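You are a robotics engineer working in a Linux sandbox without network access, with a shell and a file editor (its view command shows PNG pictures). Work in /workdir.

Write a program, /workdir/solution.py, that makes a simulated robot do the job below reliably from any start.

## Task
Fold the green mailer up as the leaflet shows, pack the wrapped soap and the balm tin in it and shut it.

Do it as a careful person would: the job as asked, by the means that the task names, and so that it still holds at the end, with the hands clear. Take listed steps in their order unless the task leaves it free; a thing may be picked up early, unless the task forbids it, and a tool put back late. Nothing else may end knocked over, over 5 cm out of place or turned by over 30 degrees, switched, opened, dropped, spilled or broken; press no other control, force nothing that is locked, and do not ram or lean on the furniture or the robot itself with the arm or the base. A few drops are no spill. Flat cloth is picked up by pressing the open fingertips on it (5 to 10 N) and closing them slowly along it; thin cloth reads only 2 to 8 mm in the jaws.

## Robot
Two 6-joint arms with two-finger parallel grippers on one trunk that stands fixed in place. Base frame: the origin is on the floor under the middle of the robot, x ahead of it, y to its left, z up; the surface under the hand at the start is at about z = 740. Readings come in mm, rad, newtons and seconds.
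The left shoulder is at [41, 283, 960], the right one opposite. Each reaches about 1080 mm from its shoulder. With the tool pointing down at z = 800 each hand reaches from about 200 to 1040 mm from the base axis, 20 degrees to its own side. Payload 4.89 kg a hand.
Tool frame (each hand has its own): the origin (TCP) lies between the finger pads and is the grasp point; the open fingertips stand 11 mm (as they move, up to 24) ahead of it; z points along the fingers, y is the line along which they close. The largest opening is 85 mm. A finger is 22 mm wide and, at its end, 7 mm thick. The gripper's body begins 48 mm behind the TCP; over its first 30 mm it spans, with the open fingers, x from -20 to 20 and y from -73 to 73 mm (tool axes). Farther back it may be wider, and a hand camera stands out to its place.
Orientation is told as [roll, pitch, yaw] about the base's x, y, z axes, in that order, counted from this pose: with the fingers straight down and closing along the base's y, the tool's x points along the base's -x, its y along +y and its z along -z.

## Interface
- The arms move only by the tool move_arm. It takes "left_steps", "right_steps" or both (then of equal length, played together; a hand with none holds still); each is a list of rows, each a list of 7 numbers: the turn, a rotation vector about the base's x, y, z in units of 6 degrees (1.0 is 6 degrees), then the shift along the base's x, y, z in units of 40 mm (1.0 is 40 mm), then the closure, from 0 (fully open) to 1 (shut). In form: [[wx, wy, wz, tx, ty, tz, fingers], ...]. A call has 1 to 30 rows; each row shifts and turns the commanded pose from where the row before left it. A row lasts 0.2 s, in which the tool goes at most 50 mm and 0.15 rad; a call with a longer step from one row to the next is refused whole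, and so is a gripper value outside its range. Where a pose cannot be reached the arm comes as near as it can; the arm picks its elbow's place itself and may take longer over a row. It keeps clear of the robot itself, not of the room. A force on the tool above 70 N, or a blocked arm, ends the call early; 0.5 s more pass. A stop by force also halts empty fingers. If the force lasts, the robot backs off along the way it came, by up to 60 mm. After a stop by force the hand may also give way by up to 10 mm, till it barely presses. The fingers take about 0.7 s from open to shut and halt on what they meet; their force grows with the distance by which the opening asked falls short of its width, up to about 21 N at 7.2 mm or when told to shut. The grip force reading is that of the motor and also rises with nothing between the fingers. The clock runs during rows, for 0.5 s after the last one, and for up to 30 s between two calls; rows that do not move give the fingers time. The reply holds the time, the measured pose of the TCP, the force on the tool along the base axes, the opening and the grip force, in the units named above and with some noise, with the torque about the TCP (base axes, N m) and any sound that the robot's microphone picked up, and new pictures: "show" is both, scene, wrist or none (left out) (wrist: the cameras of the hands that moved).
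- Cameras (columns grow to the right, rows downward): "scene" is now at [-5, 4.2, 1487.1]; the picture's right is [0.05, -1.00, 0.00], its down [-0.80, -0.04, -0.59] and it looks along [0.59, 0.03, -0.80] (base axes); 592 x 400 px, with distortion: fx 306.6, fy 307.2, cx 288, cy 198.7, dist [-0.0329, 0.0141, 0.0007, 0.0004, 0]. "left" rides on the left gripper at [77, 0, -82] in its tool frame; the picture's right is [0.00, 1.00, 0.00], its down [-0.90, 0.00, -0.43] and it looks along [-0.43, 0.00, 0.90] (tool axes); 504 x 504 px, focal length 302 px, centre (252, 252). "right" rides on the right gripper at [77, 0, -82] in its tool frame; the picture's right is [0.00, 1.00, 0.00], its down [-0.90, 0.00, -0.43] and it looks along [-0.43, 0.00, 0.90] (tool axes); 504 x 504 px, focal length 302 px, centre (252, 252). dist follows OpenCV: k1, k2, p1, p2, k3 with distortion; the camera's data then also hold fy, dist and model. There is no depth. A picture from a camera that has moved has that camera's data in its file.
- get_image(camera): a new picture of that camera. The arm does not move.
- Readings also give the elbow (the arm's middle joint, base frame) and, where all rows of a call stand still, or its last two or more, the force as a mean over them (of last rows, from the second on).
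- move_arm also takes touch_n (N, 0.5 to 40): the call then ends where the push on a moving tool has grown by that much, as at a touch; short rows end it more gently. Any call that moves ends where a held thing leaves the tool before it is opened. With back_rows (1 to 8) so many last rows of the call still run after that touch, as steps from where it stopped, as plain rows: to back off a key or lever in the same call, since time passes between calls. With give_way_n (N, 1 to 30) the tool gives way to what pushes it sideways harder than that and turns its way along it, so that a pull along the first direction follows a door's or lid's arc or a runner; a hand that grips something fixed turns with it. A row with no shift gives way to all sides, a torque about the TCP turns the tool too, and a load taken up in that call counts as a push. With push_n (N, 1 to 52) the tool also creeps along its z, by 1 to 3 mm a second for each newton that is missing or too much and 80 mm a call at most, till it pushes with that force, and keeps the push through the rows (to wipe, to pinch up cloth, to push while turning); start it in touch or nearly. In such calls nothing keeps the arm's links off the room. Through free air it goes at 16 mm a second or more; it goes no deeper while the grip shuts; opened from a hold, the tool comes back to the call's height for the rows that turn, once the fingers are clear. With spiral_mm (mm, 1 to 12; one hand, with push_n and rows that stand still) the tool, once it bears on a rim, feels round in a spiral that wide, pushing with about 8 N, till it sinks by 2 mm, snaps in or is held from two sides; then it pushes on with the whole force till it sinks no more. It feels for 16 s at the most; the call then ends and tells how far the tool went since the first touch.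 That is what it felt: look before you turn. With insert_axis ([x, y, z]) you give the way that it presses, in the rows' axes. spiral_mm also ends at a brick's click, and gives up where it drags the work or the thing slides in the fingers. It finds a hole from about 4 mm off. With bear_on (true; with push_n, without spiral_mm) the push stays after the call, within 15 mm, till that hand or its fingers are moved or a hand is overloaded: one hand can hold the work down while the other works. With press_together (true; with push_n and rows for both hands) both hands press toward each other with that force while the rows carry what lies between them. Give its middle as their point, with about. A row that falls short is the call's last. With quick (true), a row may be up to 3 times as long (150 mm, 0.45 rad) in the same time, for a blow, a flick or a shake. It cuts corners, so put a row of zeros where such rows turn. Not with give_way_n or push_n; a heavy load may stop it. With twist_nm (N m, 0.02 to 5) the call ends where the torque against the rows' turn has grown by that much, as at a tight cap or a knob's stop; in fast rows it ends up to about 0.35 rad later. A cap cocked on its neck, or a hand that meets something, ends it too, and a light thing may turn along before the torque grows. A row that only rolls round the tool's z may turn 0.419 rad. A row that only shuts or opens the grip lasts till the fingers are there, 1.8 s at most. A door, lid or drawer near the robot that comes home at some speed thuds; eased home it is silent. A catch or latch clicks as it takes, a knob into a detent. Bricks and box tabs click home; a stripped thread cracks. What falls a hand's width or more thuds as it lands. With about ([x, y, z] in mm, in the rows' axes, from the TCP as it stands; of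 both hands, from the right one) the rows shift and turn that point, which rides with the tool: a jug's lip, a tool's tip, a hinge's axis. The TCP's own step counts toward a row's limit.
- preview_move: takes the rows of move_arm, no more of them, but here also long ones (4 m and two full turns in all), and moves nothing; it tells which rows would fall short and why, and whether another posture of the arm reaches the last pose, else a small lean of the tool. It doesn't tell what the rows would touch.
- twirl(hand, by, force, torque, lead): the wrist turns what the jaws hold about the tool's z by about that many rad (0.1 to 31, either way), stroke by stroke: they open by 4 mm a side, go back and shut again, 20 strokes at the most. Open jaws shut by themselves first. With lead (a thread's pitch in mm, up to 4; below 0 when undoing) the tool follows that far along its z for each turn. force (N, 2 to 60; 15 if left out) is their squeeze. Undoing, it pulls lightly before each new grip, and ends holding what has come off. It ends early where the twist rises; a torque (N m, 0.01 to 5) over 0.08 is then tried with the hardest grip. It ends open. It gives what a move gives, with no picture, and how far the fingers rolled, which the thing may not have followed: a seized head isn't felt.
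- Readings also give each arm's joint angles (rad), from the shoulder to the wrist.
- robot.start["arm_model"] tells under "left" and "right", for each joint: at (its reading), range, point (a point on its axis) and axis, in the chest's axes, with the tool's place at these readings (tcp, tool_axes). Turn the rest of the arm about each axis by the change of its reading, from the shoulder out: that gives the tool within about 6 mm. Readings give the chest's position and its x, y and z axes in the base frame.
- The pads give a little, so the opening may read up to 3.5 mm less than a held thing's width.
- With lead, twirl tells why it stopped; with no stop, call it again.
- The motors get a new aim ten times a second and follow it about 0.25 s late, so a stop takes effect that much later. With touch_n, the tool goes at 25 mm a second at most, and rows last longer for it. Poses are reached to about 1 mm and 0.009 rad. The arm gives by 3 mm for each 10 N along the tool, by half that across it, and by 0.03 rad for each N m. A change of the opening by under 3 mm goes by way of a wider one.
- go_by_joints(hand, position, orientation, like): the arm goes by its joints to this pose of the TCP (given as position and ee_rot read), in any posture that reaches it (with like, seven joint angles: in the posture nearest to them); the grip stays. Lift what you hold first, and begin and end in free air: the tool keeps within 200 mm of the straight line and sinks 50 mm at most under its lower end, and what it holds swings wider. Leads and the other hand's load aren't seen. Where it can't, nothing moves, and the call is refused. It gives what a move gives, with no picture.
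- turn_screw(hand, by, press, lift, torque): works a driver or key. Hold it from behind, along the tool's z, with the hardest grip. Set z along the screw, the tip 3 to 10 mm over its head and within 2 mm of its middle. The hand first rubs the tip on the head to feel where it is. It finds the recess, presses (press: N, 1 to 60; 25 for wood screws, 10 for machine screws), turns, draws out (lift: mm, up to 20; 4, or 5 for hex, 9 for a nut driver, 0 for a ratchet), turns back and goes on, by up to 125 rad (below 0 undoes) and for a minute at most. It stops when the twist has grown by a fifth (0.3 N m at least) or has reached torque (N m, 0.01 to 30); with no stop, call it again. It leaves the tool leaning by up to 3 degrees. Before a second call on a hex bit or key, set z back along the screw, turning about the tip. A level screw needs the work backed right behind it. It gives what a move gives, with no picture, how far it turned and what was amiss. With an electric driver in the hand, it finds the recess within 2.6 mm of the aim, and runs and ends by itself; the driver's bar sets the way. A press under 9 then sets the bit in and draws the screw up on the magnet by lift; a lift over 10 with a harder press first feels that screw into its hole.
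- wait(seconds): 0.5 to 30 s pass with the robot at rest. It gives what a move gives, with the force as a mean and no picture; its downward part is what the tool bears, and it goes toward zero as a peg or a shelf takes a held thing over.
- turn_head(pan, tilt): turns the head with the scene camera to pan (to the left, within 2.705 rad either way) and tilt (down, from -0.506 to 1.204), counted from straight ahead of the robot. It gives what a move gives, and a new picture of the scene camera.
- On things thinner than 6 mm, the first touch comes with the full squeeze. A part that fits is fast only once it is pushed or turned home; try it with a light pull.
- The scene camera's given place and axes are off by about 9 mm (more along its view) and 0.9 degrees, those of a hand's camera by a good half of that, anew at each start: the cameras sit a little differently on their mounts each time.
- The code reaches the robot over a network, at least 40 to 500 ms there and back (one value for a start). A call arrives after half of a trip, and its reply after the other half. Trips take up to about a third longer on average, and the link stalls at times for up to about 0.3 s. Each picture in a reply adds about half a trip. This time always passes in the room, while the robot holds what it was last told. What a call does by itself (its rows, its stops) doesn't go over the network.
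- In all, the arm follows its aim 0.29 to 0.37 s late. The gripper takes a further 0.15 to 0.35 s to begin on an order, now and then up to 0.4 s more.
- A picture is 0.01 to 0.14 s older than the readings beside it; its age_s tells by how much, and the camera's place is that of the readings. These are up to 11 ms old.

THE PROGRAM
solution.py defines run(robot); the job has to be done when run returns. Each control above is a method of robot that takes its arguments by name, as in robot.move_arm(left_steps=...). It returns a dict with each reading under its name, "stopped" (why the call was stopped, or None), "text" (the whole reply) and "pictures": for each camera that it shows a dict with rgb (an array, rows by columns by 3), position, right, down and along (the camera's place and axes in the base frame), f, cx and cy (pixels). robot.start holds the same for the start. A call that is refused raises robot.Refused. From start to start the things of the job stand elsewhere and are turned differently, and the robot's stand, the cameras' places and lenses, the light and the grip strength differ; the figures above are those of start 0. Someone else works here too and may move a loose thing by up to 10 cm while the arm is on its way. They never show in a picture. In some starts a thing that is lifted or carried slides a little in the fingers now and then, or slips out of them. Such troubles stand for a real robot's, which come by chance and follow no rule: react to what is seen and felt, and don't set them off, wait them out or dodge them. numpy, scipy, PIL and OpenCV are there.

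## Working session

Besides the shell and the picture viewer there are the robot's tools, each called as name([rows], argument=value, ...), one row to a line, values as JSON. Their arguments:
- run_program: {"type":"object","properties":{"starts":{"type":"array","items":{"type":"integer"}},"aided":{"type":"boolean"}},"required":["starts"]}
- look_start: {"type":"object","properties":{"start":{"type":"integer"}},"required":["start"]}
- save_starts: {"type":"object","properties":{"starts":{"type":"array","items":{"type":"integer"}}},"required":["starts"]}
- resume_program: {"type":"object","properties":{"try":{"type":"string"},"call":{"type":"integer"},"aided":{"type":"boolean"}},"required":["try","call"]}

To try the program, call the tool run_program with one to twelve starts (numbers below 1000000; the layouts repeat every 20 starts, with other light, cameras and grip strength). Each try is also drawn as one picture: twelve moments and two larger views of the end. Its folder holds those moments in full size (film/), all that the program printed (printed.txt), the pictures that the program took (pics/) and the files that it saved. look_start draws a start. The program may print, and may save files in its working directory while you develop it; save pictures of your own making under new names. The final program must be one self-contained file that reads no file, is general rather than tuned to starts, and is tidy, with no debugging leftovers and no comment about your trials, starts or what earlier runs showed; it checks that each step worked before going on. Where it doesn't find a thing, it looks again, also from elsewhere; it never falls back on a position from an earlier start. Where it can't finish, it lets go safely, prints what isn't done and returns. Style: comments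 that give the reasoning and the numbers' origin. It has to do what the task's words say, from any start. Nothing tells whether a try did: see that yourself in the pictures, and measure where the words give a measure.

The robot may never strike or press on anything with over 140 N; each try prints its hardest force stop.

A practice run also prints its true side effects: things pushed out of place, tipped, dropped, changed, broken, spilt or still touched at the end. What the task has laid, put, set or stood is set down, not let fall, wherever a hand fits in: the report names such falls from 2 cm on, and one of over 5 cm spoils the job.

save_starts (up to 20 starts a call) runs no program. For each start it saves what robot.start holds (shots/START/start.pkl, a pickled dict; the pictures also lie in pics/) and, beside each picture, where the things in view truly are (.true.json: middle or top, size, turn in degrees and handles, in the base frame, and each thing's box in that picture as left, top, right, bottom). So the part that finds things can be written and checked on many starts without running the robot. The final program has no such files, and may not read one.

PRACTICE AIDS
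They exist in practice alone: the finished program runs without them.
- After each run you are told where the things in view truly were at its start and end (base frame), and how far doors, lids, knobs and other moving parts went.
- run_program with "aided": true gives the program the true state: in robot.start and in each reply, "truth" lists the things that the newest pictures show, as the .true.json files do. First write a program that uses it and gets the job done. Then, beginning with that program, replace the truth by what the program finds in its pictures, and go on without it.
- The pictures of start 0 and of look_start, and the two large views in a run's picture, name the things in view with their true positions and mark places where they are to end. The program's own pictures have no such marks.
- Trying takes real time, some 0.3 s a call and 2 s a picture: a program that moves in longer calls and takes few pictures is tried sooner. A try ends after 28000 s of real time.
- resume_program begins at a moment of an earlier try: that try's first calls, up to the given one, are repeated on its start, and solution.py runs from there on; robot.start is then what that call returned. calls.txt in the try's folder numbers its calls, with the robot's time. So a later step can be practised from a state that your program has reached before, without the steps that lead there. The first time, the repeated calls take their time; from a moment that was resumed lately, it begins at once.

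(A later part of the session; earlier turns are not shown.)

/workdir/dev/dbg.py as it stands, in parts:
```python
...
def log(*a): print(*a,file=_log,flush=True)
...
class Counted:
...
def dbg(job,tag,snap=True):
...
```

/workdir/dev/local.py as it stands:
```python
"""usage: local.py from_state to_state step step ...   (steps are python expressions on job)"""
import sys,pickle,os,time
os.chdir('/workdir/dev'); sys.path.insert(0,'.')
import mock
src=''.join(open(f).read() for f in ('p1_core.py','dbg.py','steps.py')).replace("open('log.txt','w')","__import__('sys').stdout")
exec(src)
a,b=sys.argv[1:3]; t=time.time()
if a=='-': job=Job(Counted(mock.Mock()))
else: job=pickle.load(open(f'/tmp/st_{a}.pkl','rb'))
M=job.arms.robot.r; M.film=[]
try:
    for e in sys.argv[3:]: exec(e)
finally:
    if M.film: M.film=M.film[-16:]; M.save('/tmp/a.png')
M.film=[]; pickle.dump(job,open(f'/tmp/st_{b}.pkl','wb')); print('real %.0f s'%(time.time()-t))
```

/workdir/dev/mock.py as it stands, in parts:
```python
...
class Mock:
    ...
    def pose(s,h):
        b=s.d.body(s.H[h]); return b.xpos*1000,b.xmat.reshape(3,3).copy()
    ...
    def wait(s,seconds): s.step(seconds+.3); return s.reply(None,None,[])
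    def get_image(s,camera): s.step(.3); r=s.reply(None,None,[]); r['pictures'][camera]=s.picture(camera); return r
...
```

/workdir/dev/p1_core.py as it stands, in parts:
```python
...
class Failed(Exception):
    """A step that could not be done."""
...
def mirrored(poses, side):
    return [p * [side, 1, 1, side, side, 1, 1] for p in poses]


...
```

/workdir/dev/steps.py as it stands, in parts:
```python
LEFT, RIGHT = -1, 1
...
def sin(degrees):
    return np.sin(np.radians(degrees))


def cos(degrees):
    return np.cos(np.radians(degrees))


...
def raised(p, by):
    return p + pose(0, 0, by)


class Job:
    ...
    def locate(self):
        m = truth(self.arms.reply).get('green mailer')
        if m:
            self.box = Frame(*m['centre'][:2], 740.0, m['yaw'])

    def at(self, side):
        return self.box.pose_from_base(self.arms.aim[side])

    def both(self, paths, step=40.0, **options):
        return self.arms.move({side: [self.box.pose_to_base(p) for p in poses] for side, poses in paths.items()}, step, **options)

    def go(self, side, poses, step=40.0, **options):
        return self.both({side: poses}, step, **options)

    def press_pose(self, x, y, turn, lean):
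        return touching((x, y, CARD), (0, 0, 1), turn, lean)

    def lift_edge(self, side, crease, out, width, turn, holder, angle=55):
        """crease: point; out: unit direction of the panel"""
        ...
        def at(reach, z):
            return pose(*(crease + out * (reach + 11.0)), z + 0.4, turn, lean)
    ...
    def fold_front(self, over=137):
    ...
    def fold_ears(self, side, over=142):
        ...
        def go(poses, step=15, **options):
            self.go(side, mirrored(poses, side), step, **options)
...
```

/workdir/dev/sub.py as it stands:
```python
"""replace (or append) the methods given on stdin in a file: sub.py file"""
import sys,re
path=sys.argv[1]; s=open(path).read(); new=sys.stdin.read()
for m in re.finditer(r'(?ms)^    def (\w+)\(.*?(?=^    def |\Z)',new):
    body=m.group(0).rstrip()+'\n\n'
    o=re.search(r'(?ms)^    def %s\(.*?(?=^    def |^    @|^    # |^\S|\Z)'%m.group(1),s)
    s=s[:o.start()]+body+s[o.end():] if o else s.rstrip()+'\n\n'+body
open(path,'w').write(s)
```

```bash
cd /workdir; python3 dev/sub.py dev/steps.py <<'EOF'
    def fold_back(self, over=137, bend=24):
        holder = self.press_pose(15, 100, -90, (-25, -15))
        self.both({LEFT: [raised(self.at(LEFT), 25), raised(holder, 25)], RIGHT: [pose(200, -80, 100), pose(200, 290, 60), pose(45, 308, 40)]})
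        self.lift_edge(RIGHT, (45, 229.5), (0, 1), 59, 0, holder, 65)
        holder = self.press_pose(-140, 0, -90, (-30, 0))
        self.locate()

        def on_flap(wall, lid, flap, gap=0.0, r=36.0, x=0.0):
            y = 56 + 64.2 * cos(wall) + 109.3 * cos(wall + lid) + r * cos(flap) - gap / 2 * sin(flap)
            z = 0.75 + 64.2 * sin(wall) + 109.3 * sin(wall + lid) + r * sin(flap) + gap / 2 * cos(flap)
            return pose(x, y, z, 90, (0, 90 - flap), gap)
        self.both({LEFT: [raised(self.at(LEFT), 20), raised(holder, 15)], RIGHT: [pose(0, 272, 55, 90, (0, 20), 50)]})
        self.both({LEFT: [raised(holder, -10)], RIGHT: [pose(0, 266, 22, 90, (0, 20), 50)]}, 8)
        dbg(self, 'astride')
        self.go(RIGHT, [pose(0, 245, 34, 90, (0, 20), 50), on_flap(0, 0, 70, 50)], 10)
        dbg(self, 'behind')
        self.go(RIGHT, [on_flap(0, 0, 70)], 5, rest=3)
        dbg(self, 'pinched')
        self.go(RIGHT, [on_flap(0, 12, 72), on_flap(0, bend, 75)] + [on_flap(a, bend, 75 + a * 0.5) for a in np.linspace(0, 70, 8)[1:]], 35)
        dbg(self, 'half')
        self.go(RIGHT, [on_flap(a, bend, 75 + a * 0.5) for a in np.linspace(70, over, 8)[1:]], 35)
        self.arms.wait(4)
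        dbg(self, 'back over')
        self.go(RIGHT, [on_flap(a, bend, 75 + a * 0.5) for a in np.linspace(over, 80, 7)[1:]], 35)
        self.go(RIGHT, [self.at(RIGHT) + pose(0, 0, 0, gap=70)], rest=2)
        self.go(RIGHT, [self.at(RIGHT) + pose(0, -25, 55), pose(200, 30, 260, 0, (20, 0)), pose(230, 60, 100, 0, (40, 0))])
        dbg(self, 'back free')
EOF
python3 dev/local.py a b "job.fold_back()" "job.locate();job.fold_ears(RIGHT)" "job.roll_side(RIGHT)" "job.roll_over(RIGHT)"
```

```text
#12 t30 edge: Lf[-1,-1,26] Rf[1,7,0] box[0,0,1;0,0] lbe=1 rbe=1  | l_pad-B:21 r_pad-T:4 
#13 t32 lifted: Lf[-1,-1,26] Rf[1,4,7] box[0,0,1;0,0] T=65 lbe=0  | l_pad-B:21 r_pad-T:2 
#16 t39 astride: Lf[-3,0,29] box[0,0,1;0,0] T=29 rbe=-0 lt=2 li=-2  | l_pad-B:21 l_pad-lo:8 !right reach:-0
#17 t40 behind: Lf[-3,0,29] box[0,0,1;-0,0] T=69  | l_pad-lo:8 r_pad-T:1 !right reach:12
#18 t43 pinched: Lf[-3,-1,29] Rf[-1,-5,0] box[0,0,1;0,0]   | r_pad-T:21 l_pad-lo:8 
#19 t45 half: Lf[-1,0,28] box[0,0,1;0,0] B=71 L=22 T=17  | r_pad-T:10 l_pad-lo:8 
#21 t52 back over: Lf[0,0,29] Rf[-1,1,-0] box[1,-1,1;-0,0] B=135 L=26 T=-18  | r_pad-T:6 l_pad-lo:8 
#24 t61 back free: Lf[-2,0,29] box[0,-1,1;-0,0] B=75 L=10 T=1  | r_pad-T:11 l_pad-lo:8 
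#29 t74 ear over: Lf[0,0,19] box[0,0,1;0,0] B=84 L=12 rbe=136 lt=-1 li=-0  | l_pad-base:15 r_pad-rbe:1 r_fol-rbe:1 
#30 t75 ear free: Lf[0,0,19] box[0,0,1;0,0] B=77 L=11 rbe=79  | l_pad-base:13 r_pad-rbe:1 r_fol-rbe:0 
#33 t84 ear over: Lf[0,0,19] box[0,0,1;0,0] B=75 L=10 rfe=135  | l_pad-base:13 r_pad-rfe:1 r_fol-rfe:1 
#34 t86 ear free: Lf[0,0,19] box[0,0,1;0,0] rfe=79  | l_pad-base:13 r_pad-rfe:1 r_fol-rfe:0 
#37 t94 edge: Lf[-2,0,24] Rf[7,0,0] box[0,0,1;0,0]   | l_pad-base:17 r_pad-ri:3 
#38 t96 lifted: Lf[-2,0,24] Rf[3,0,4] box[0,0,1;0,0] rt=7 ri=50  | l_pad-base:16 r_pad-ri:2 
#40 t101 free: Lf[-1,0,24] box[0,0,1;0,0] lo=1 rt=1 ri=21  | l_pad-base:16 
#41 t104 under: Lf[-1,0,24] box[0,0,1;0,0] ro=31 rt=26 ri=36  | l_pad-base:16 r_fol-ri:0 r_pad-ri:0 
#42 t105 upright: Lf[-2,0,24] Rf[15,-1,28] box[-1,0,1;0,0] F=82 B=81 L=11 rfe=146 rbe=146 ro=59 rt=150 ri=-42  | l_pad-base:16 r_pad-ri:24 rfe-ri:4 rbe-ri:3 
#43 t108 ploughed: Lf[-2,0,24] Rf[0,0,3] box[-1,0,1;0,0] F=79 B=76 rfe=95 rbe=100 ro=67 rt=78 ri=24  | l_pad-base:16 rfe-ri:3 rbe-ri:6 r_pad-ri:9 
#44 t109 astride: Lf[-1,0,24] Rf[-1,0,4] box[-1,0,1;0,0] F=81 B=78 rfe=96 rbe=104 rt=72 ri=32  | l_pad-base:16 rfe-ri:2 rbe-ri:7 r_pad-ri:4 
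  !!STOP 45 force
#45 t111 down1: Rf[-1,0,4] box[0,0,1;0,0] F=83 B=81 rfe=89 rbe=116 ro=73 rt=56 ri=50  | l_pad-base:16 rfe-ri:19 rbe-ri:49 r_pad-ri:31 
  !!STOP 46 force
#46 t114 down2: Rf[-1,0,4] box[3,0,1;0,0] F=84 B=82 rfe=86 ro=71 rt=60 ri=48  | l_pad-base:0 rfe-ri:12 rbe-ri:82 r_pad-ri:27 
  !!STOP 47 force
#47 t116 down3: Rf[-1,0,3] box[5,0,1;0,0] F=89 B=88 L=4 rfe=87 rbe=105 ro=69 rt=69 ri=42  | l_pad-base:0 rfe-ri:16 rbe-ri:32 r_pad-ri:46 rfe-ro:1 r_box-T:0 
  !!STOP 48 force
#48 t119 pinched: Rf[0,0,4] box[7,0,1;0,0] rbe=90 rt=68 ri=44  | rfe-ro:0 rfe-ri:34 r_box-T:0 rbe-ri:47 r_pad-ri:70 
  !!STOP 49 force
#49 t122 opened: Rf[0,0,3] box[9,0,1;0,0] rfe=89 rt=66 ri=46  | rfe-ro:1 rfe-ri:36 r_box-T:0 rbe-ri:43 r_pad-ri:66 rbe-ro:1 l_pad-base:3 
real 27 s
```

```bash
cd /workdir; python3 dev/sub.py dev/steps.py <<'EOF'
    def roll_side(self, side):
        holder = mirrored([self.press_pose(-55, -5, 0, (-35, -3))], side)[0]
        self.go(-side, [raised(self.at(-side), 20)])
        self.lift_edge(side, (159 * side, 0), (side, 0), 62.7, 90 * side, holder, 65)

        def go(poses, step=15, **options):
            self.go(side, mirrored(poses, side), step, **options)
        go([pose(240, 0, 30, 0, (35, 0)), pose(236, 0, 7, 0, (45, 0))], 40)
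        dbg(self, 'free')
        go([pose(182, 0, 7, 0, (45, 0))], 12)
        dbg(self, 'under')
        go([pose(90.7 + (91 - a / 7) * cos(a), 0, (91 - a / 7) * sin(a), 0, (45 - a / 4, -a / 12)) for a in (15, 30, 45, 60)], 14)
        dbg(self, 'half')
        go([pose(90.7 + (91 - a / 7) * cos(a), 0, (91 - a / 7) * sin(a), 0, (45 - a / 4, -a / 12)) for a in (75, 90)], 14)
        dbg(self, 'upright')

    def roll_over(self, side):
        def go(poses, step=15, **options):
            if not self.go(side, mirrored(poses, side), step, **options):
                raise Failed('stopped')
        go([pose(62, 0, 72, 0, (5, -7))])
        dbg(self, 'ploughed')
        go([pose(80, 0, 72, 0, (0, -7), 40)], 6, rest=2)
        dbg(self, 'astride')
        go([pose(76, 0, 60, 0, (0, -7), 34)], 6, rest=1, show='wrist')
        dbg(self, 'down0')
        go([pose(76, 0, 48, 0, (0, -7), 34)], 6, rest=1)
        dbg(self, 'down1')
        go([pose(81, 0, 37, 0, (0, -7), 22)], 4, rest=1, show='wrist')
        dbg(self, 'down2')
        go([pose(85, 0, 31, 0, (0, -7), 13)], 3, rest=1)
        dbg(self, 'down3')
        go([pose(88.2, 0, 29, 0, (0, -7), 0)], 2, rest=4)
        dbg(self, 'pinched')
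        go([pose(88.2, 0, 29, 0, (0, -7), 30)], 2, rest=2, show='both')
        dbg(self, 'opened')
EOF
python3 dev/local.py a b "job.fold_back()" "job.locate();job.fold_ears(RIGHT,150)" | tail -4; python3 dev/local.py b c "job.roll_side(RIGHT)" "job.roll_over(RIGHT)" 2>&1 | grep -v '^  *File\|^    '
```

```text
#30 t75 ear free: Lf[0,0,19] box[0,0,1;0,0] B=76 L=11 rbe=84  | l_pad-base:13 r_pad-rbe:1 
#33 t84 ear over: Lf[0,0,19] box[0,0,1;0,0] rfe=144  | l_pad-base:13 r_pad-rfe:1 r_fol-rfe:1 
#34 t86 ear free: Lf[0,0,19] box[0,0,1;0,0] rfe=84  | l_pad-base:13 r_pad-rfe:1 r_fol-rfe:0 
real 14 s
#38 t95 edge: Lf[-2,0,23] Rf[7,0,0] box[0,0,1;0,0]   | l_pad-base:16 r_pad-ri:3 
#39 t97 lifted: Lf[-2,0,23] Rf[3,0,5] box[0,0,1;0,0] lo=1 rt=1 ri=64  | l_pad-base:15 r_pad-ri:2 
#41 t102 free: Lf[-1,0,23] box[0,0,1;0,0] rt=-1 ri=29  | l_pad-base:15 
#42 t104 under: Lf[-1,0,23] box[0,0,1;0,0] ro=3 rt=5 ri=34  | l_pad-base:14 r_fol-ri:0 
#43 t107 half: Lf[0,0,23] box[0,0,1;0,0] ro=52 rt=11 ri=38  | l_pad-base:14 r_fol-ri:0 r_pad-ri:0 
#44 t108 upright: Lf[0,0,23] box[0,0,1;0,0] B=75 rfe=86 rbe=86 ro=79 rt=24 ri=42  | l_pad-base:14 r_pad-ri:1 
#45 t110 ploughed: Lf[0,0,23] box[0,0,1;0,0] rfe=89 rbe=90 ro=89 rt=38 ri=49  | l_pad-base:14 rfe-ro:0 rbe-ro:0 r_pad-ri:1 rbe-rt:0 
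#46 t111 astride: Lf[0,0,23] box[0,0,1;0,0] rfe=86 rbe=85 ro=77 rt=45 ri=55  | l_pad-base:14 r_pad-ri:1 rbe-ro:0 rbe-ri:2 
#47 t113 down0: Lf[0,0,23] Rf[0,0,29] box[0,0,1;0,0] B=76 rbe=91 ro=79 ri=57  | l_pad-base:14 rbe-ri:31 r_pad-ri:20 
#48 t114 down1: Lf[0,0,23] Rf[-1,-1,66] box[0,0,1;0,0] B=78 rt=47  | l_pad-base:14 rbe-ri:69 r_pad-ri:45 rfe-ro:0 rfe-ri:1 
  !!STOP 49 force
Traceback (most recent call last):
Failed: stopped
```

```bash
cd /workdir; cat > dev/build.sh <<'EOF'
cd /workdir; cat dev/p1_core.py dev/dbg.py dev/steps.py - > solution.py; python3 -m py_compile solution.py; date
EOF
cat >> dev/dbg.py <<'EOF'
def variant(robot): return {304.8:0,260.4:1,313.5:2,269.8:3,266.0:4,232.9:5}[round(robot.start['pictures']['scene']['f'],1)]
EOF
cat > dev/logs.sh <<'EOF'
cd /workdir; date; n=$(ls runs | tail -1 | cut -d_ -f1); for d in runs/${n}_*; do echo "== $d"; cat $d/log.txt | tail -${1:-100}; tail -3 $d/printed.txt; done
EOF
sh dev/build.sh <<'EOF'
def run(robot):
    v=variant(robot); job=Job(Counted(robot)); over=(137,146,152)[v]
    def look(): job.arms.reply=job.arms.robot.get_image(camera='scene')
    try:
        job.fold_front(over); job.fold_back(over); look(); job.locate(); job.fold_ears(RIGHT,150); job.go(RIGHT,[pose(130,-20,110)],show='wrist'); dbg(job,'ears'); job.roll_side(RIGHT); job.roll_over(RIGHT)
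    except Failed as e: log(e)
EOF
```

```text
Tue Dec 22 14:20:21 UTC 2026
```

run_program(starts=[6,26,46], aided=true)

```text
start 6: the program crashed; ended at 7 s after 3 calls; force stops 0; side effects: gift box is still touched; gift box front is still touched; picture: runs/011_start6/film.png
truly, at the start (base frame, mm): green mailer middle [522.0, -26.0, 741.0], turned -82.0 degrees; wrapped soap middle [431.0, 236.0, 750.0], turned -143.0 degrees; green mailer inside top [526.0, -26.0, 742.0], turned -82.0 degrees; balm tin middle [432.0, -361.0, 749.0], turned -90.0 degrees; green mailer left back ear middle [591.0, 98.0, 741.0], turned to 0.0 degrees (shut 90.0, open 0.0); green mailer left wall top middle [500.0, 130.0, 741.0], turned to 0.0 degrees (shut 90.0, open 0.0); green mailer left outer wall middle [505.0, 96.0, 741.0], turned to -0.0 degrees (shut 90.0, open 0.0); green mailer left inner wall middle [495.0, 163.0, 741.0], turned to 0.0 degrees (shut 90.0, open 0.0); green mailer left lid wing middle [681.0, 104.0, 741.0], turned to 0.0 degrees (shut 90.0, open 0.0); green mailer back wall middle [609.0, -14.0, 741.0], turned to -0.0 degrees (shut 90.0, open 0.0); green mailer left front ear middle [420.0, 74.0, 741.0], turned to -0.0 degrees (shut 90.0, open 0.0); green mailer lid middle [695.0, -2.0, 741.0], turned to -0.0 degrees (shut 90.0, open 0.0); green mailer right inner wall middle [548.0, -215.0, 741.0], turned to 0.0 degrees (shut 90.0, open 0.0); green mailer right wall top middle [544.0, -182.0, 741.0], turned to 0.0 degrees (shut 90.0, open 0.0); green mailer tuck flap middle [778.0, 10.0, 741.0], turned to -0.0 degrees (shut 90.0, open 0.0); green mailer front wall middle [435.0, -38.0, 741.0], turned to 0.0 degrees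 (shut 90.0, open 0.0)
truly, at the end (base frame, mm): green mailer middle [523.0, -26.0, 741.0], turned -82.0 degrees; wrapped soap middle [431.0, 236.0, 750.0], turned -143.0 degrees; green mailer inside top [527.0, -26.0, 742.0], turned -82.0 degrees; balm tin middle [432.0, -361.0, 749.0], turned -90.0 degrees; green mailer back wall middle [611.0, -14.0, 741.0], turned to 0.0 degrees (shut 90.0, open 0.0); green mailer front wall middle [437.0, -39.0, 741.0], turned to -0.0 degrees (shut 90.0, open 0.0); green mailer right front ear middle [454.0, -150.0, 741.0], turned to 0.0 degrees (shut 90.0, open 0.0); green mailer left back ear middle [593.0, 98.0, 741.0], turned to 0.0 degrees (shut 90.0, open 0.0); green mailer left outer wall middle [506.0, 96.0, 741.0], turned to 0.1 degrees (shut 90.0, open 0.0); green mailer right back ear middle [625.0, -126.0, 741.0], turned to 0.0 degrees (shut 90.0, open 0.0); green mailer lid middle [697.0, -1.0, 741.0], turned to -0.0 degrees (shut 90.0, open 0.0); green mailer right outer wall middle [541.0, -148.0, 741.0], turned to 0.0 degrees (shut 90.0, open 0.0); green mailer left front ear middle [422.0, 74.0, 741.0], turned to 0.0 degrees (shut 90.0, open 0.0); green mailer left wall top middle [501.0, 130.0, 741.0], turned to -0.0 degrees (shut 90.0, open 0.0); green mailer left lid wing middle [682.0, 104.0, 741.0], turned to 0.0 degrees (shut 90.0, open 0.0); green mailer right wall top middle [546.0, -182.0, 741.0], turned to -0.0 degrees (shut 90.0, open 0.0)
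truly, parts that move: green mailer left back ear turns from 90 (shut) to 0 (open) degrees: 0 at the start, 0 to 0 on the way, 0 at the end; green mailer left wall top turns from 90 (shut) to 0 (open) degrees: 0 at the start, 0 to 0 on the way, -0 at the end; green mailer left outer wall turns from 90 (shut) to 0 (open) degrees: -0 at the start, -0 to 0.1 on the way, 0.1 at the end; green mailer left inner wall turns from 90 (shut) to 0 (open) degrees: 0 at the start, 0 to 0 on the way, 0 at the end; green mailer left lid wing turns from 90 (shut) to 0 (open) degrees: 0 at the start, 0 to 0 on the way, 0 at the end; green mailer back wall turns from 90 (shut) to 0 (open) degrees: -0 at the start, -0 to -0 on the way, 0 at the end; green mailer left front ear turns from 90 (shut) to 0 (open) degrees: -0 at the start, -0 to -0 on the way, 0 at the end; green mailer lid turns from 90 (shut) to 0 (open) degrees: -0 at the start, -0 to -0 on the way, -0 at the end
Traceback (most recent call last):
  File "solution.py", line 311, in run
    job.fold_front(over); job.fold_back(over); look(); job.locate(); job.fold_ears(RIGHT,150); job.go(RIGHT,[pose(130,-20,110)],show='wrist'); dbg(job,'ears'); job.roll_side(RIGHT); job.roll_over(RIGHT)
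    ~~~~~~~~~~~~~~^^^^^^
  File "solution.py", line 216, in fold_front
    self.lift_edge(RIGHT, (30, -56), (0, -1), 63, 0, self.press_pose(0, 35, -90, (-25, 22)))
    ~~~~~~~~~~~~~~^^^^^^^^^^^^^^^^^^^^^^^^^^^^^^^^^^^^^^^^^^^^^^^^^^^^^^^^^^^^^^^^^^^^^^^^^^
  File "solution.py", line 210, in lift_edge
    dbg(self, 'edge')
    ~~~^^^^^^^^^^^^^^
  File "solution.py", line 146, in dbg
    M=c.r; s+='  | '+' '.join(f'{k}:{v:.0f}' for k,v in M.touch.items())+' '+' '.join(f'!{k}:{v:.0f}' for k,v in sorted(M.near.items(),key=lambda x:x[1])[:3]); M.touch={}; M.near={}
                                                        ^^^^^^^^^^^^^
AttributeError: 'function' object has no attribute 'items'

start 26: the program crashed; ended at 8 s after 3 calls; force stops 0; side effects: gift box is still touched; gift box front is still touched; picture: runs/011_start26/film.png
truly, at the start (base frame, mm): green mailer middle [522.0, -26.0, 741.0], turned -82.0 degrees; wrapped soap middle [431.0, 237.0, 750.0], turned -143.0 degrees; green mailer inside top [526.0, -25.0, 742.0], turned -82.0 degrees; balm tin middle [432.0, -360.0, 749.0], turned -89.0 degrees; leaflet middle [794.0, 360.0, 873.0], turned -108.0 degrees; green mailer left inner wall middle [495.0, 163.0, 741.0], turned to 0.0 degrees (shut 90.0, open 0.0); green mailer left back ear middle [591.0, 98.0, 741.0], turned to 0.0 degrees (shut 90.0, open 0.0); green mailer left wall top middle [500.0, 130.0, 741.0], turned to 0.0 degrees (shut 90.0, open 0.0); green mailer left lid wing middle [681.0, 104.0, 741.0], turned to 0.0 degrees (shut 90.0, open 0.0); green mailer left outer wall middle [504.0, 96.0, 741.0], turned to -0.0 degrees (shut 90.0, open 0.0); green mailer right inner wall middle [548.0, -215.0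, 741.0], turned to 0.0 degrees (shut 90.0, open 0.0); green mailer right wall top middle [544.0, -182.0, 741.0], turned to 0.0 degrees (shut 90.0, open 0.0); green mailer left front ear middle [420.0, 74.0, 741.0], turned to -0.0 degrees (shut 90.0, open 0.0); green mailer back wall middle [609.0, -14.0, 741.0], turned to -0.0 degrees (shut 90.0, open 0.0); green mailer right outer wall middle [539.0, -148.0, 741.0], turned to -0.0 degrees (shut 90.0, open 0.0); green mailer lid middle [695.0, -2.0, 741.0], turned to -0.0 degrees (shut 90.0, open 0.0)
truly, at the end (base frame, mm): green mailer middle [522.0, -26.0, 741.0], turned -82.0 degrees; wrapped soap middle [431.0, 237.0, 750.0], turned -143.0 degrees; green mailer inside top [526.0, -25.0, 742.0], turned -82.0 degrees; balm tin middle [432.0, -360.0, 749.0], turned -89.0 degrees; green mailer back wall middle [610.0, -13.0, 741.0], turned to 0.1 degrees (shut 90.0, open 0.0); green mailer front wall middle [436.0, -39.0, 741.0], turned to -0.0 degrees (shut 90.0, open 0.0); green mailer right front ear middle [453.0, -150.0, 741.0], turned to -0.0 degrees (shut 90.0, open 0.0); green mailer left back ear middle [592.0, 98.0, 741.0], turned to 0.0 degrees (shut 90.0, open 0.0); green mailer left outer wall middle [505.0, 96.0, 741.0], turned to 0.0 degrees (shut 90.0, open 0.0); green mailer lid middle [695.0, -1.0, 741.0], turned to -0.1 degrees (shut 90.0, open 0.0); green mailer right outer wall middle [540.0, -148.0, 741.0], turned to 0.0 degrees (shut 90.0, open 0.0); green mailer left front ear middle [421.0, 74.0, 741.0], turned to 0.0 degrees (shut 90.0, open 0.0); green mailer left wall top middle [500.0, 130.0, 741.0], turned to -0.0 degrees (shut 90.0, open 0.0); green mailer left lid wing middle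 [681.0, 105.0, 741.0], turned to -0.0 degrees (shut 90.0, open 0.0); green mailer right wall top middle [545.0, -182.0, 741.0], turned to -0.0 degrees (shut 90.0, open 0.0); green mailer right lid wing middle [712.0, -106.0, 741.0], turned to -0.0 degrees (shut 90.0, open 0.0)
truly, parts that move: green mailer left inner wall turns from 90 (shut) to 0 (open) degrees: 0 at the start, 0 to 0 on the way, 0 at the end; green mailer left back ear turns from 90 (shut) to 0 (open) degrees: 0 at the start, 0 to 0 on the way, 0 at the end; green mailer left wall top turns from 90 (shut) to 0 (open) degrees: 0 at the start, 0 to 0 on the way, -0 at the end; green mailer left lid wing turns from 90 (shut) to 0 (open) degrees: 0 at the start, 0 to 0 on the way, -0 at the end; green mailer left outer wall turns from 90 (shut) to 0 (open) degrees: -0 at the start, -0 to -0 on the way, 0 at the end; green mailer right inner wall turns from 90 (shut) to 0 (open) degrees: 0 at the start, 0 to 0 on the way, 0 at the end; green mailer right wall top turns from 90 (shut) to 0 (open) degrees: 0 at the start, 0 to 0 on the way, -0 at the end; green mailer left front ear turns from 90 (shut) to 0 (open) degrees: -0 at the start, -0 to -0 on the way, 0 at the end
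Traceback (most recent call last):
  File "solution.py", line 311, in run
    job.fold_front(over); job.fold_back(over); look(); job.locate(); job.fold_ears(RIGHT,150); job.go(RIGHT,[pose(130,-20,110)],show='wrist'); dbg(job,'ears'); job.roll_side(RIGHT); job.roll_over(RIGHT)
    ~~~~~~~~~~~~~~^^^^^^
  File "solution.py", line 216, in fold_front
    self.lift_edge(RIGHT, (30, -56), (0, -1), 63, 0, self.press_pose(0, 35, -90, (-25, 22)))
    ~~~~~~~~~~~~~~^^^^^^^^^^^^^^^^^^^^^^^^^^^^^^^^^^^^^^^^^^^^^^^^^^^^^^^^^^^^^^^^^^^^^^^^^^
  File "solution.py", line 210, in lift_edge
    dbg(self, 'edge')
    ~~~^^^^^^^^^^^^^^
  File "solution.py", line 146, in dbg
    M=c.r; s+='  | '+' '.join(f'{k}:{v:.0f}' for k,v in M.touch.items())+' '+' '.join(f'!{k}:{v:.0f}' for k,v in sorted(M.near.items(),key=lambda x:x[1])[:3]); M.touch={}; M.near={}
                                                        ^^^^^^^^^^^^^
AttributeError: 'function' object has no attribute 'items'

start 46: the program crashed; ended at 7 s after 3 calls; force stops 0; side effects: gift box is still touched; gift box front is still touched; picture: runs/011_start46/film.png
truly, at the start (base frame, mm): green mailer middle [522.0, -26.0, 741.0], turned -82.0 degrees; wrapped soap middle [431.0, 236.0, 750.0], turned -143.0 degrees; green mailer inside top [526.0, -26.0, 742.0], turned -82.0 degrees; balm tin middle [432.0, -361.0, 749.0], turned -90.0 degrees; green mailer right inner wall middle [548.0, -215.0, 741.0], turned to 0.0 degrees (shut 90.0, open 0.0); green mailer right wall top middle [544.0, -182.0, 741.0], turned to 0.0 degrees (shut 90.0, open 0.0); green mailer right outer wall middle [539.0, -148.0, 741.0], turned to -0.0 degrees (shut 90.0, open 0.0); green mailer right back ear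 middle [623.0, -126.0, 741.0], turned to 0.0 degrees (shut 90.0, open 0.0); green mailer right front ear middle [452.0, -150.0, 741.0], turned to -0.0 degrees (shut 90.0, open 0.0); green mailer left inner wall middle [495.0, 163.0, 741.0], turned to 0.0 degrees (shut 90.0, open 0.0); green mailer left wall top middle [500.0, 130.0, 741.0], turned to 0.0 degrees (shut 90.0, open 0.0); green mailer left outer wall middle [505.0, 96.0, 741.0], turned to -0.0 degrees (shut 90.0, open 0.0); green mailer left back ear middle [591.0, 98.0, 741.0], turned to 0.0 degrees (shut 90.0, open 0.0); green mailer right lid wing middle [711.0, -107.0, 741.0], turned to 0.0 degrees (shut 90.0, open 0.0); green mailer left front ear middle [420.0, 74.0, 741.0], turned to -0.0 degrees (shut 90.0, open 0.0); green mailer left lid wing middle [681.0, 104.0, 741.0], turned to 0.0 degrees (shut 90.0, open 0.0)
truly, at the end (base frame, mm): green mailer middle [523.0, -26.0, 741.0], turned -82.0 degrees; wrapped soap middle [431.0, 236.0, 750.0], turned -143.0 degrees; green mailer inside top [527.0, -26.0, 742.0], turned -82.0 degrees; balm tin middle [432.0, -361.0, 749.0], turned -90.0 degrees; green mailer back wall middle [610.0, -14.0, 741.0], turned to 0.0 degrees (shut 90.0, open 0.0); green mailer front wall middle [436.0, -38.0, 741.0], turned to -0.0 degrees (shut 90.0, open 0.0); green mailer right front ear middle [453.0, -150.0, 741.0], turned to 0.0 degrees (shut 90.0, open 0.0); green mailer left back ear middle [593.0, 98.0, 741.0], turned to 0.0 degrees (shut 90.0, open 0.0); green mailer left outer wall middle [506.0, 96.0, 741.0], turned to 0.0 degrees (shut 90.0, open 0.0); green mailer right back ear middle [624.0, -126.0, 741.0], turned to 0.0 degrees (shut 90.0, open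 0.0); green mailer lid middle [696.0, -2.0, 741.0], turned to 0.0 degrees (shut 90.0, open 0.0); green mailer right outer wall middle [540.0, -148.0, 741.0], turned to 0.1 degrees (shut 90.0, open 0.0); green mailer left front ear middle [422.0, 74.0, 741.0], turned to 0.0 degrees (shut 90.0, open 0.0); green mailer left wall top middle [501.0, 130.0, 741.0], turned to -0.0 degrees (shut 90.0, open 0.0); green mailer left lid wing middle [683.0, 104.0, 741.0], turned to 0.0 degrees (shut 90.0, open 0.0); green mailer right wall top middle [545.0, -182.0, 741.0], turned to -0.0 degrees (shut 90.0, open 0.0)
truly, parts that move: green mailer right inner wall turns from 90 (shut) to 0 (open) degrees: 0 at the start, 0 to 0 on the way, 0 at the end; green mailer right wall top turns from 90 (shut) to 0 (open) degrees: 0 at the start, 0 to 0 on the way, -0 at the end; green mailer right outer wall turns from 90 (shut) to 0 (open) degrees: -0 at the start, -0 to 0.1 on the way, 0.1 at the end; green mailer right back ear turns from 90 (shut) to 0 (open) degrees: 0 at the start, 0 to 0 on the way, 0 at the end; green mailer right front ear turns from 90 (shut) to 0 (open) degrees: -0 at the start, -0 to -0 on the way, 0 at the end; green mailer left inner wall turns from 90 (shut) to 0 (open) degrees: 0 at the start, 0 to 0 on the way, 0 at the end; green mailer left wall top turns from 90 (shut) to 0 (open) degrees: 0 at the start, 0 to 0 on the way, -0 at the end; green mailer left outer wall turns from 90 (shut) to 0 (open) degrees: -0 at the start, -0 to -0 on the way, 0 at the end
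Traceback (most recent call last):
  File "solution.py", line 311, in run
    job.fold_front(over); job.fold_back(over); look(); job.locate(); job.fold_ears(RIGHT,150); job.go(RIGHT,[pose(130,-20,110)],show='wrist'); dbg(job,'ears'); job.roll_side(RIGHT); job.roll_over(RIGHT)
    ~~~~~~~~~~~~~~^^^^^^
  File "solution.py", line 216, in fold_front
    self.lift_edge(RIGHT, (30, -56), (0, -1), 63, 0, self.press_pose(0, 35, -90, (-25, 22)))
    ~~~~~~~~~~~~~~^^^^^^^^^^^^^^^^^^^^^^^^^^^^^^^^^^^^^^^^^^^^^^^^^^^^^^^^^^^^^^^^^^^^^^^^^^
  File "solution.py", line 210, in lift_edge
    dbg(self, 'edge')
    ~~~^^^^^^^^^^^^^^
  File "solution.py", line 146, in dbg
    M=c.r; s+='  | '+' '.join(f'{k}:{v:.0f}' for k,v in M.touch.items())+' '+' '.join(f'!{k}:{v:.0f}' for k,v in sorted(M.near.items(),key=lambda x:x[1])[:3]); M.touch={}; M.near={}
                                                        ^^^^^^^^^^^^^
AttributeError: 'function' object has no attribute 'items'
```

```bash
sh /workdir/dev/logs.sh
```

```text
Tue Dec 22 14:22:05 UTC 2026
== runs/011_start26
    M=c.r; s+='  | '+' '.join(f'{k}:{v:.0f}' for k,v in M.touch.items())+' '+' '.join(f'!{k}:{v:.0f}' for k,v in sorted(M.near.items(),key=lambda x:x[1])[:3]); M.touch={}; M.near={}
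                                                        ^^^^^^^^^^^^^
AttributeError: 'function' object has no attribute 'items'
== runs/011_start46
    M=c.r; s+='  | '+' '.join(f'{k}:{v:.0f}' for k,v in M.touch.items())+' '+' '.join(f'!{k}:{v:.0f}' for k,v in sorted(M.near.items(),key=lambda x:x[1])[:3]); M.touch={}; M.near={}
                                                        ^^^^^^^^^^^^^
AttributeError: 'function' object has no attribute 'items'
== runs/011_start6
    M=c.r; s+='  | '+' '.join(f'{k}:{v:.0f}' for k,v in M.touch.items())+' '+' '.join(f'!{k}:{v:.0f}' for k,v in sorted(M.near.items(),key=lambda x:x[1])[:3]); M.touch={}; M.near={}
                                                        ^^^^^^^^^^^^^
AttributeError: 'function' object has no attribute 'items'
```

```bash
cd /workdir && ls && ls dev runs && cat dev/p1_core.py
```

```text
__pycache__
dev
pics
runs
shots
solution.py
start0
dev:
base.py
build.sh
dbg.py
last.sh
local.py
logs.sh
mock.py
mont.py
p1_core.py
rect.py
steps.py
sub.py

runs:
002_start0
003_start6
004_start6
005_start6
006_start6
007_start6
008_start6
009_start11
009_start6
009_start9
011_start26
011_start46
011_start6
import numpy as np
import cv2
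from scipy.spatial.transform import Rotation

HANDS = {-1: 'left', 1: 'right'}
DOWN = np.diag([-1.0, 1.0, -1.0])     # the tool's axes with the fingers straight down


class Failed(Exception):
    """A step that could not be done."""


def turned(degrees):
    return Rotation.from_euler('z', degrees, degrees=True).as_matrix()


def pose(x, y, z, turn=0.0, lean=(0.0, 0.0), gap=0.0):
    return np.array([x, y, z, turn, lean[0], lean[1], gap], float)


def mirrored(poses, side):
    return [p * [side, 1, 1, side, side, 1, 1] for p in poses]


def tool_axes(p):
    tilt = Rotation.from_rotvec([-p[5], p[4], 0.0], degrees=True).as_matrix()
    return tilt @ turned(p[3]) @ DOWN


def finger_reach(gap):
    swing = np.arcsin(gap / 114.3 - 0.1028)
    return 24.0 + 57.15 * (np.cos(swing) - 0.9947)


def tcp(p):
    return p[:3] - tool_axes(p)[:, 2] * finger_reach(p[6])


class Frame:
    def __init__(self, x, y, z, yaw):
        self.origin = np.array([x, y, z], float)
        self.yaw = (yaw + 270.0) % 360.0 - 270.0
        self.axes = turned(yaw)

    def to_base(self, points):
        return np.asarray(points, float) @ self.axes.T + self.origin

    def from_base(self, points):
        return (np.asarray(points, float) - self.origin) @ self.axes

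    def pose_to_base(self, p):
        return np.r_[self.to_base(p[:3]), p[3] + self.yaw + 90.0, self.axes[:2, :2] @ p[4:6], p[6]]

    def pose_from_base(self, p):
        return np.r_[self.from_base(p[:3]), p[3] - self.yaw - 90.0, p[4:6] @ self.axes[:2, :2], p[6]]


class Arms:
    def __init__(self, robot):
        self.robot = robot
        self.reply = robot.start
        self.aim = {side: self.measured(side) for side in HANDS}
        for p in self.aim.values():
            p[6] = 0.0 if p[6] < 3 else min(p[6], 85.0)

    def measured(self, side):
        hand = HANDS[side]
        axes = Rotation.from_euler('xyz', self.reply[hand + '_ee_rot']).as_matrix() @ DOWN
        back = -axes[:, 2]
        lean = back[:2] / max(np.hypot(*back[:2]), 1e-9) * np.degrees(np.arccos(np.clip(back[2], -1, 1)))
        rest = tool_axes(pose(0, 0, 0, 0, lean)).T @ axes
        gap = self.reply[hand + '_opening']
        tip = np.array(self.reply[hand + '_position']) - back * finger_reach(gap)
        return pose(*tip, -np.degrees(np.arctan2(rest[1, 0], rest[0, 0])), lean, gap)

    def force(self, side):
        hand = HANDS[side]
        return np.array(self.reply.get(hand + '_mean force', self.reply[hand + '_ft_force']))

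    def move(self, paths, step=40.0, rest=0, **options):
        tracks = {side: self.track(self.aim[side], poses, step) for side, poses in paths.items()}
        count = max(map(len, tracks.values())) + rest
        for track in tracks.values():
            track += [track[-1]] * (count - len(track))
        show = options.pop('show', None)
        for first in range(0, count, 30):
            rows = {HANDS[side] + '_steps': [self.row(side, p) for p in track[first:first + 30]]
                    for side, track in tracks.items()}
            if show and first + 30 >= count:
                options['show'] = show
            self.reply = self.robot.move_arm(**rows, **options)
            if self.reply['stopped']:
                for side in HANDS:
                    self.aim[side] = np.r_[self.measured(side)[:6], self.aim[side][6]]
                return False
        return True

    @staticmethod
    def track(start, poses, step):
        track = []
        for goal in poses:
            angle = abs(goal[3] - start[3]) + np.linalg.norm(goal[4:6] - start[4:6])
            way = max(np.linalg.norm(goal[:3] - start[:3]) / step, np.linalg.norm(tcp(goal) - tcp(start)) / 44.0)
            count = int(np.ceil(max(way, angle / 8.2, 1.0)))
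            track += [start + (goal - start) * k / count for k in range(1, count + 1)]
            start = goal
        return track

    def row(self, side, goal):
        last, self.aim[side] = self.aim[side], goal
        turn = Rotation.from_matrix(tool_axes(goal) @ tool_axes(last).T).as_rotvec(degrees=True)
        return [*map(float, turn / 6.0), *map(float, (tcp(goal) - tcp(last)) / 40.0),
                float(np.clip(1.0 - goal[6] / 85.0, 0.0, 1.0))]

    def wait(self, seconds):
        self.reply = self.robot.wait(seconds=seconds)
```

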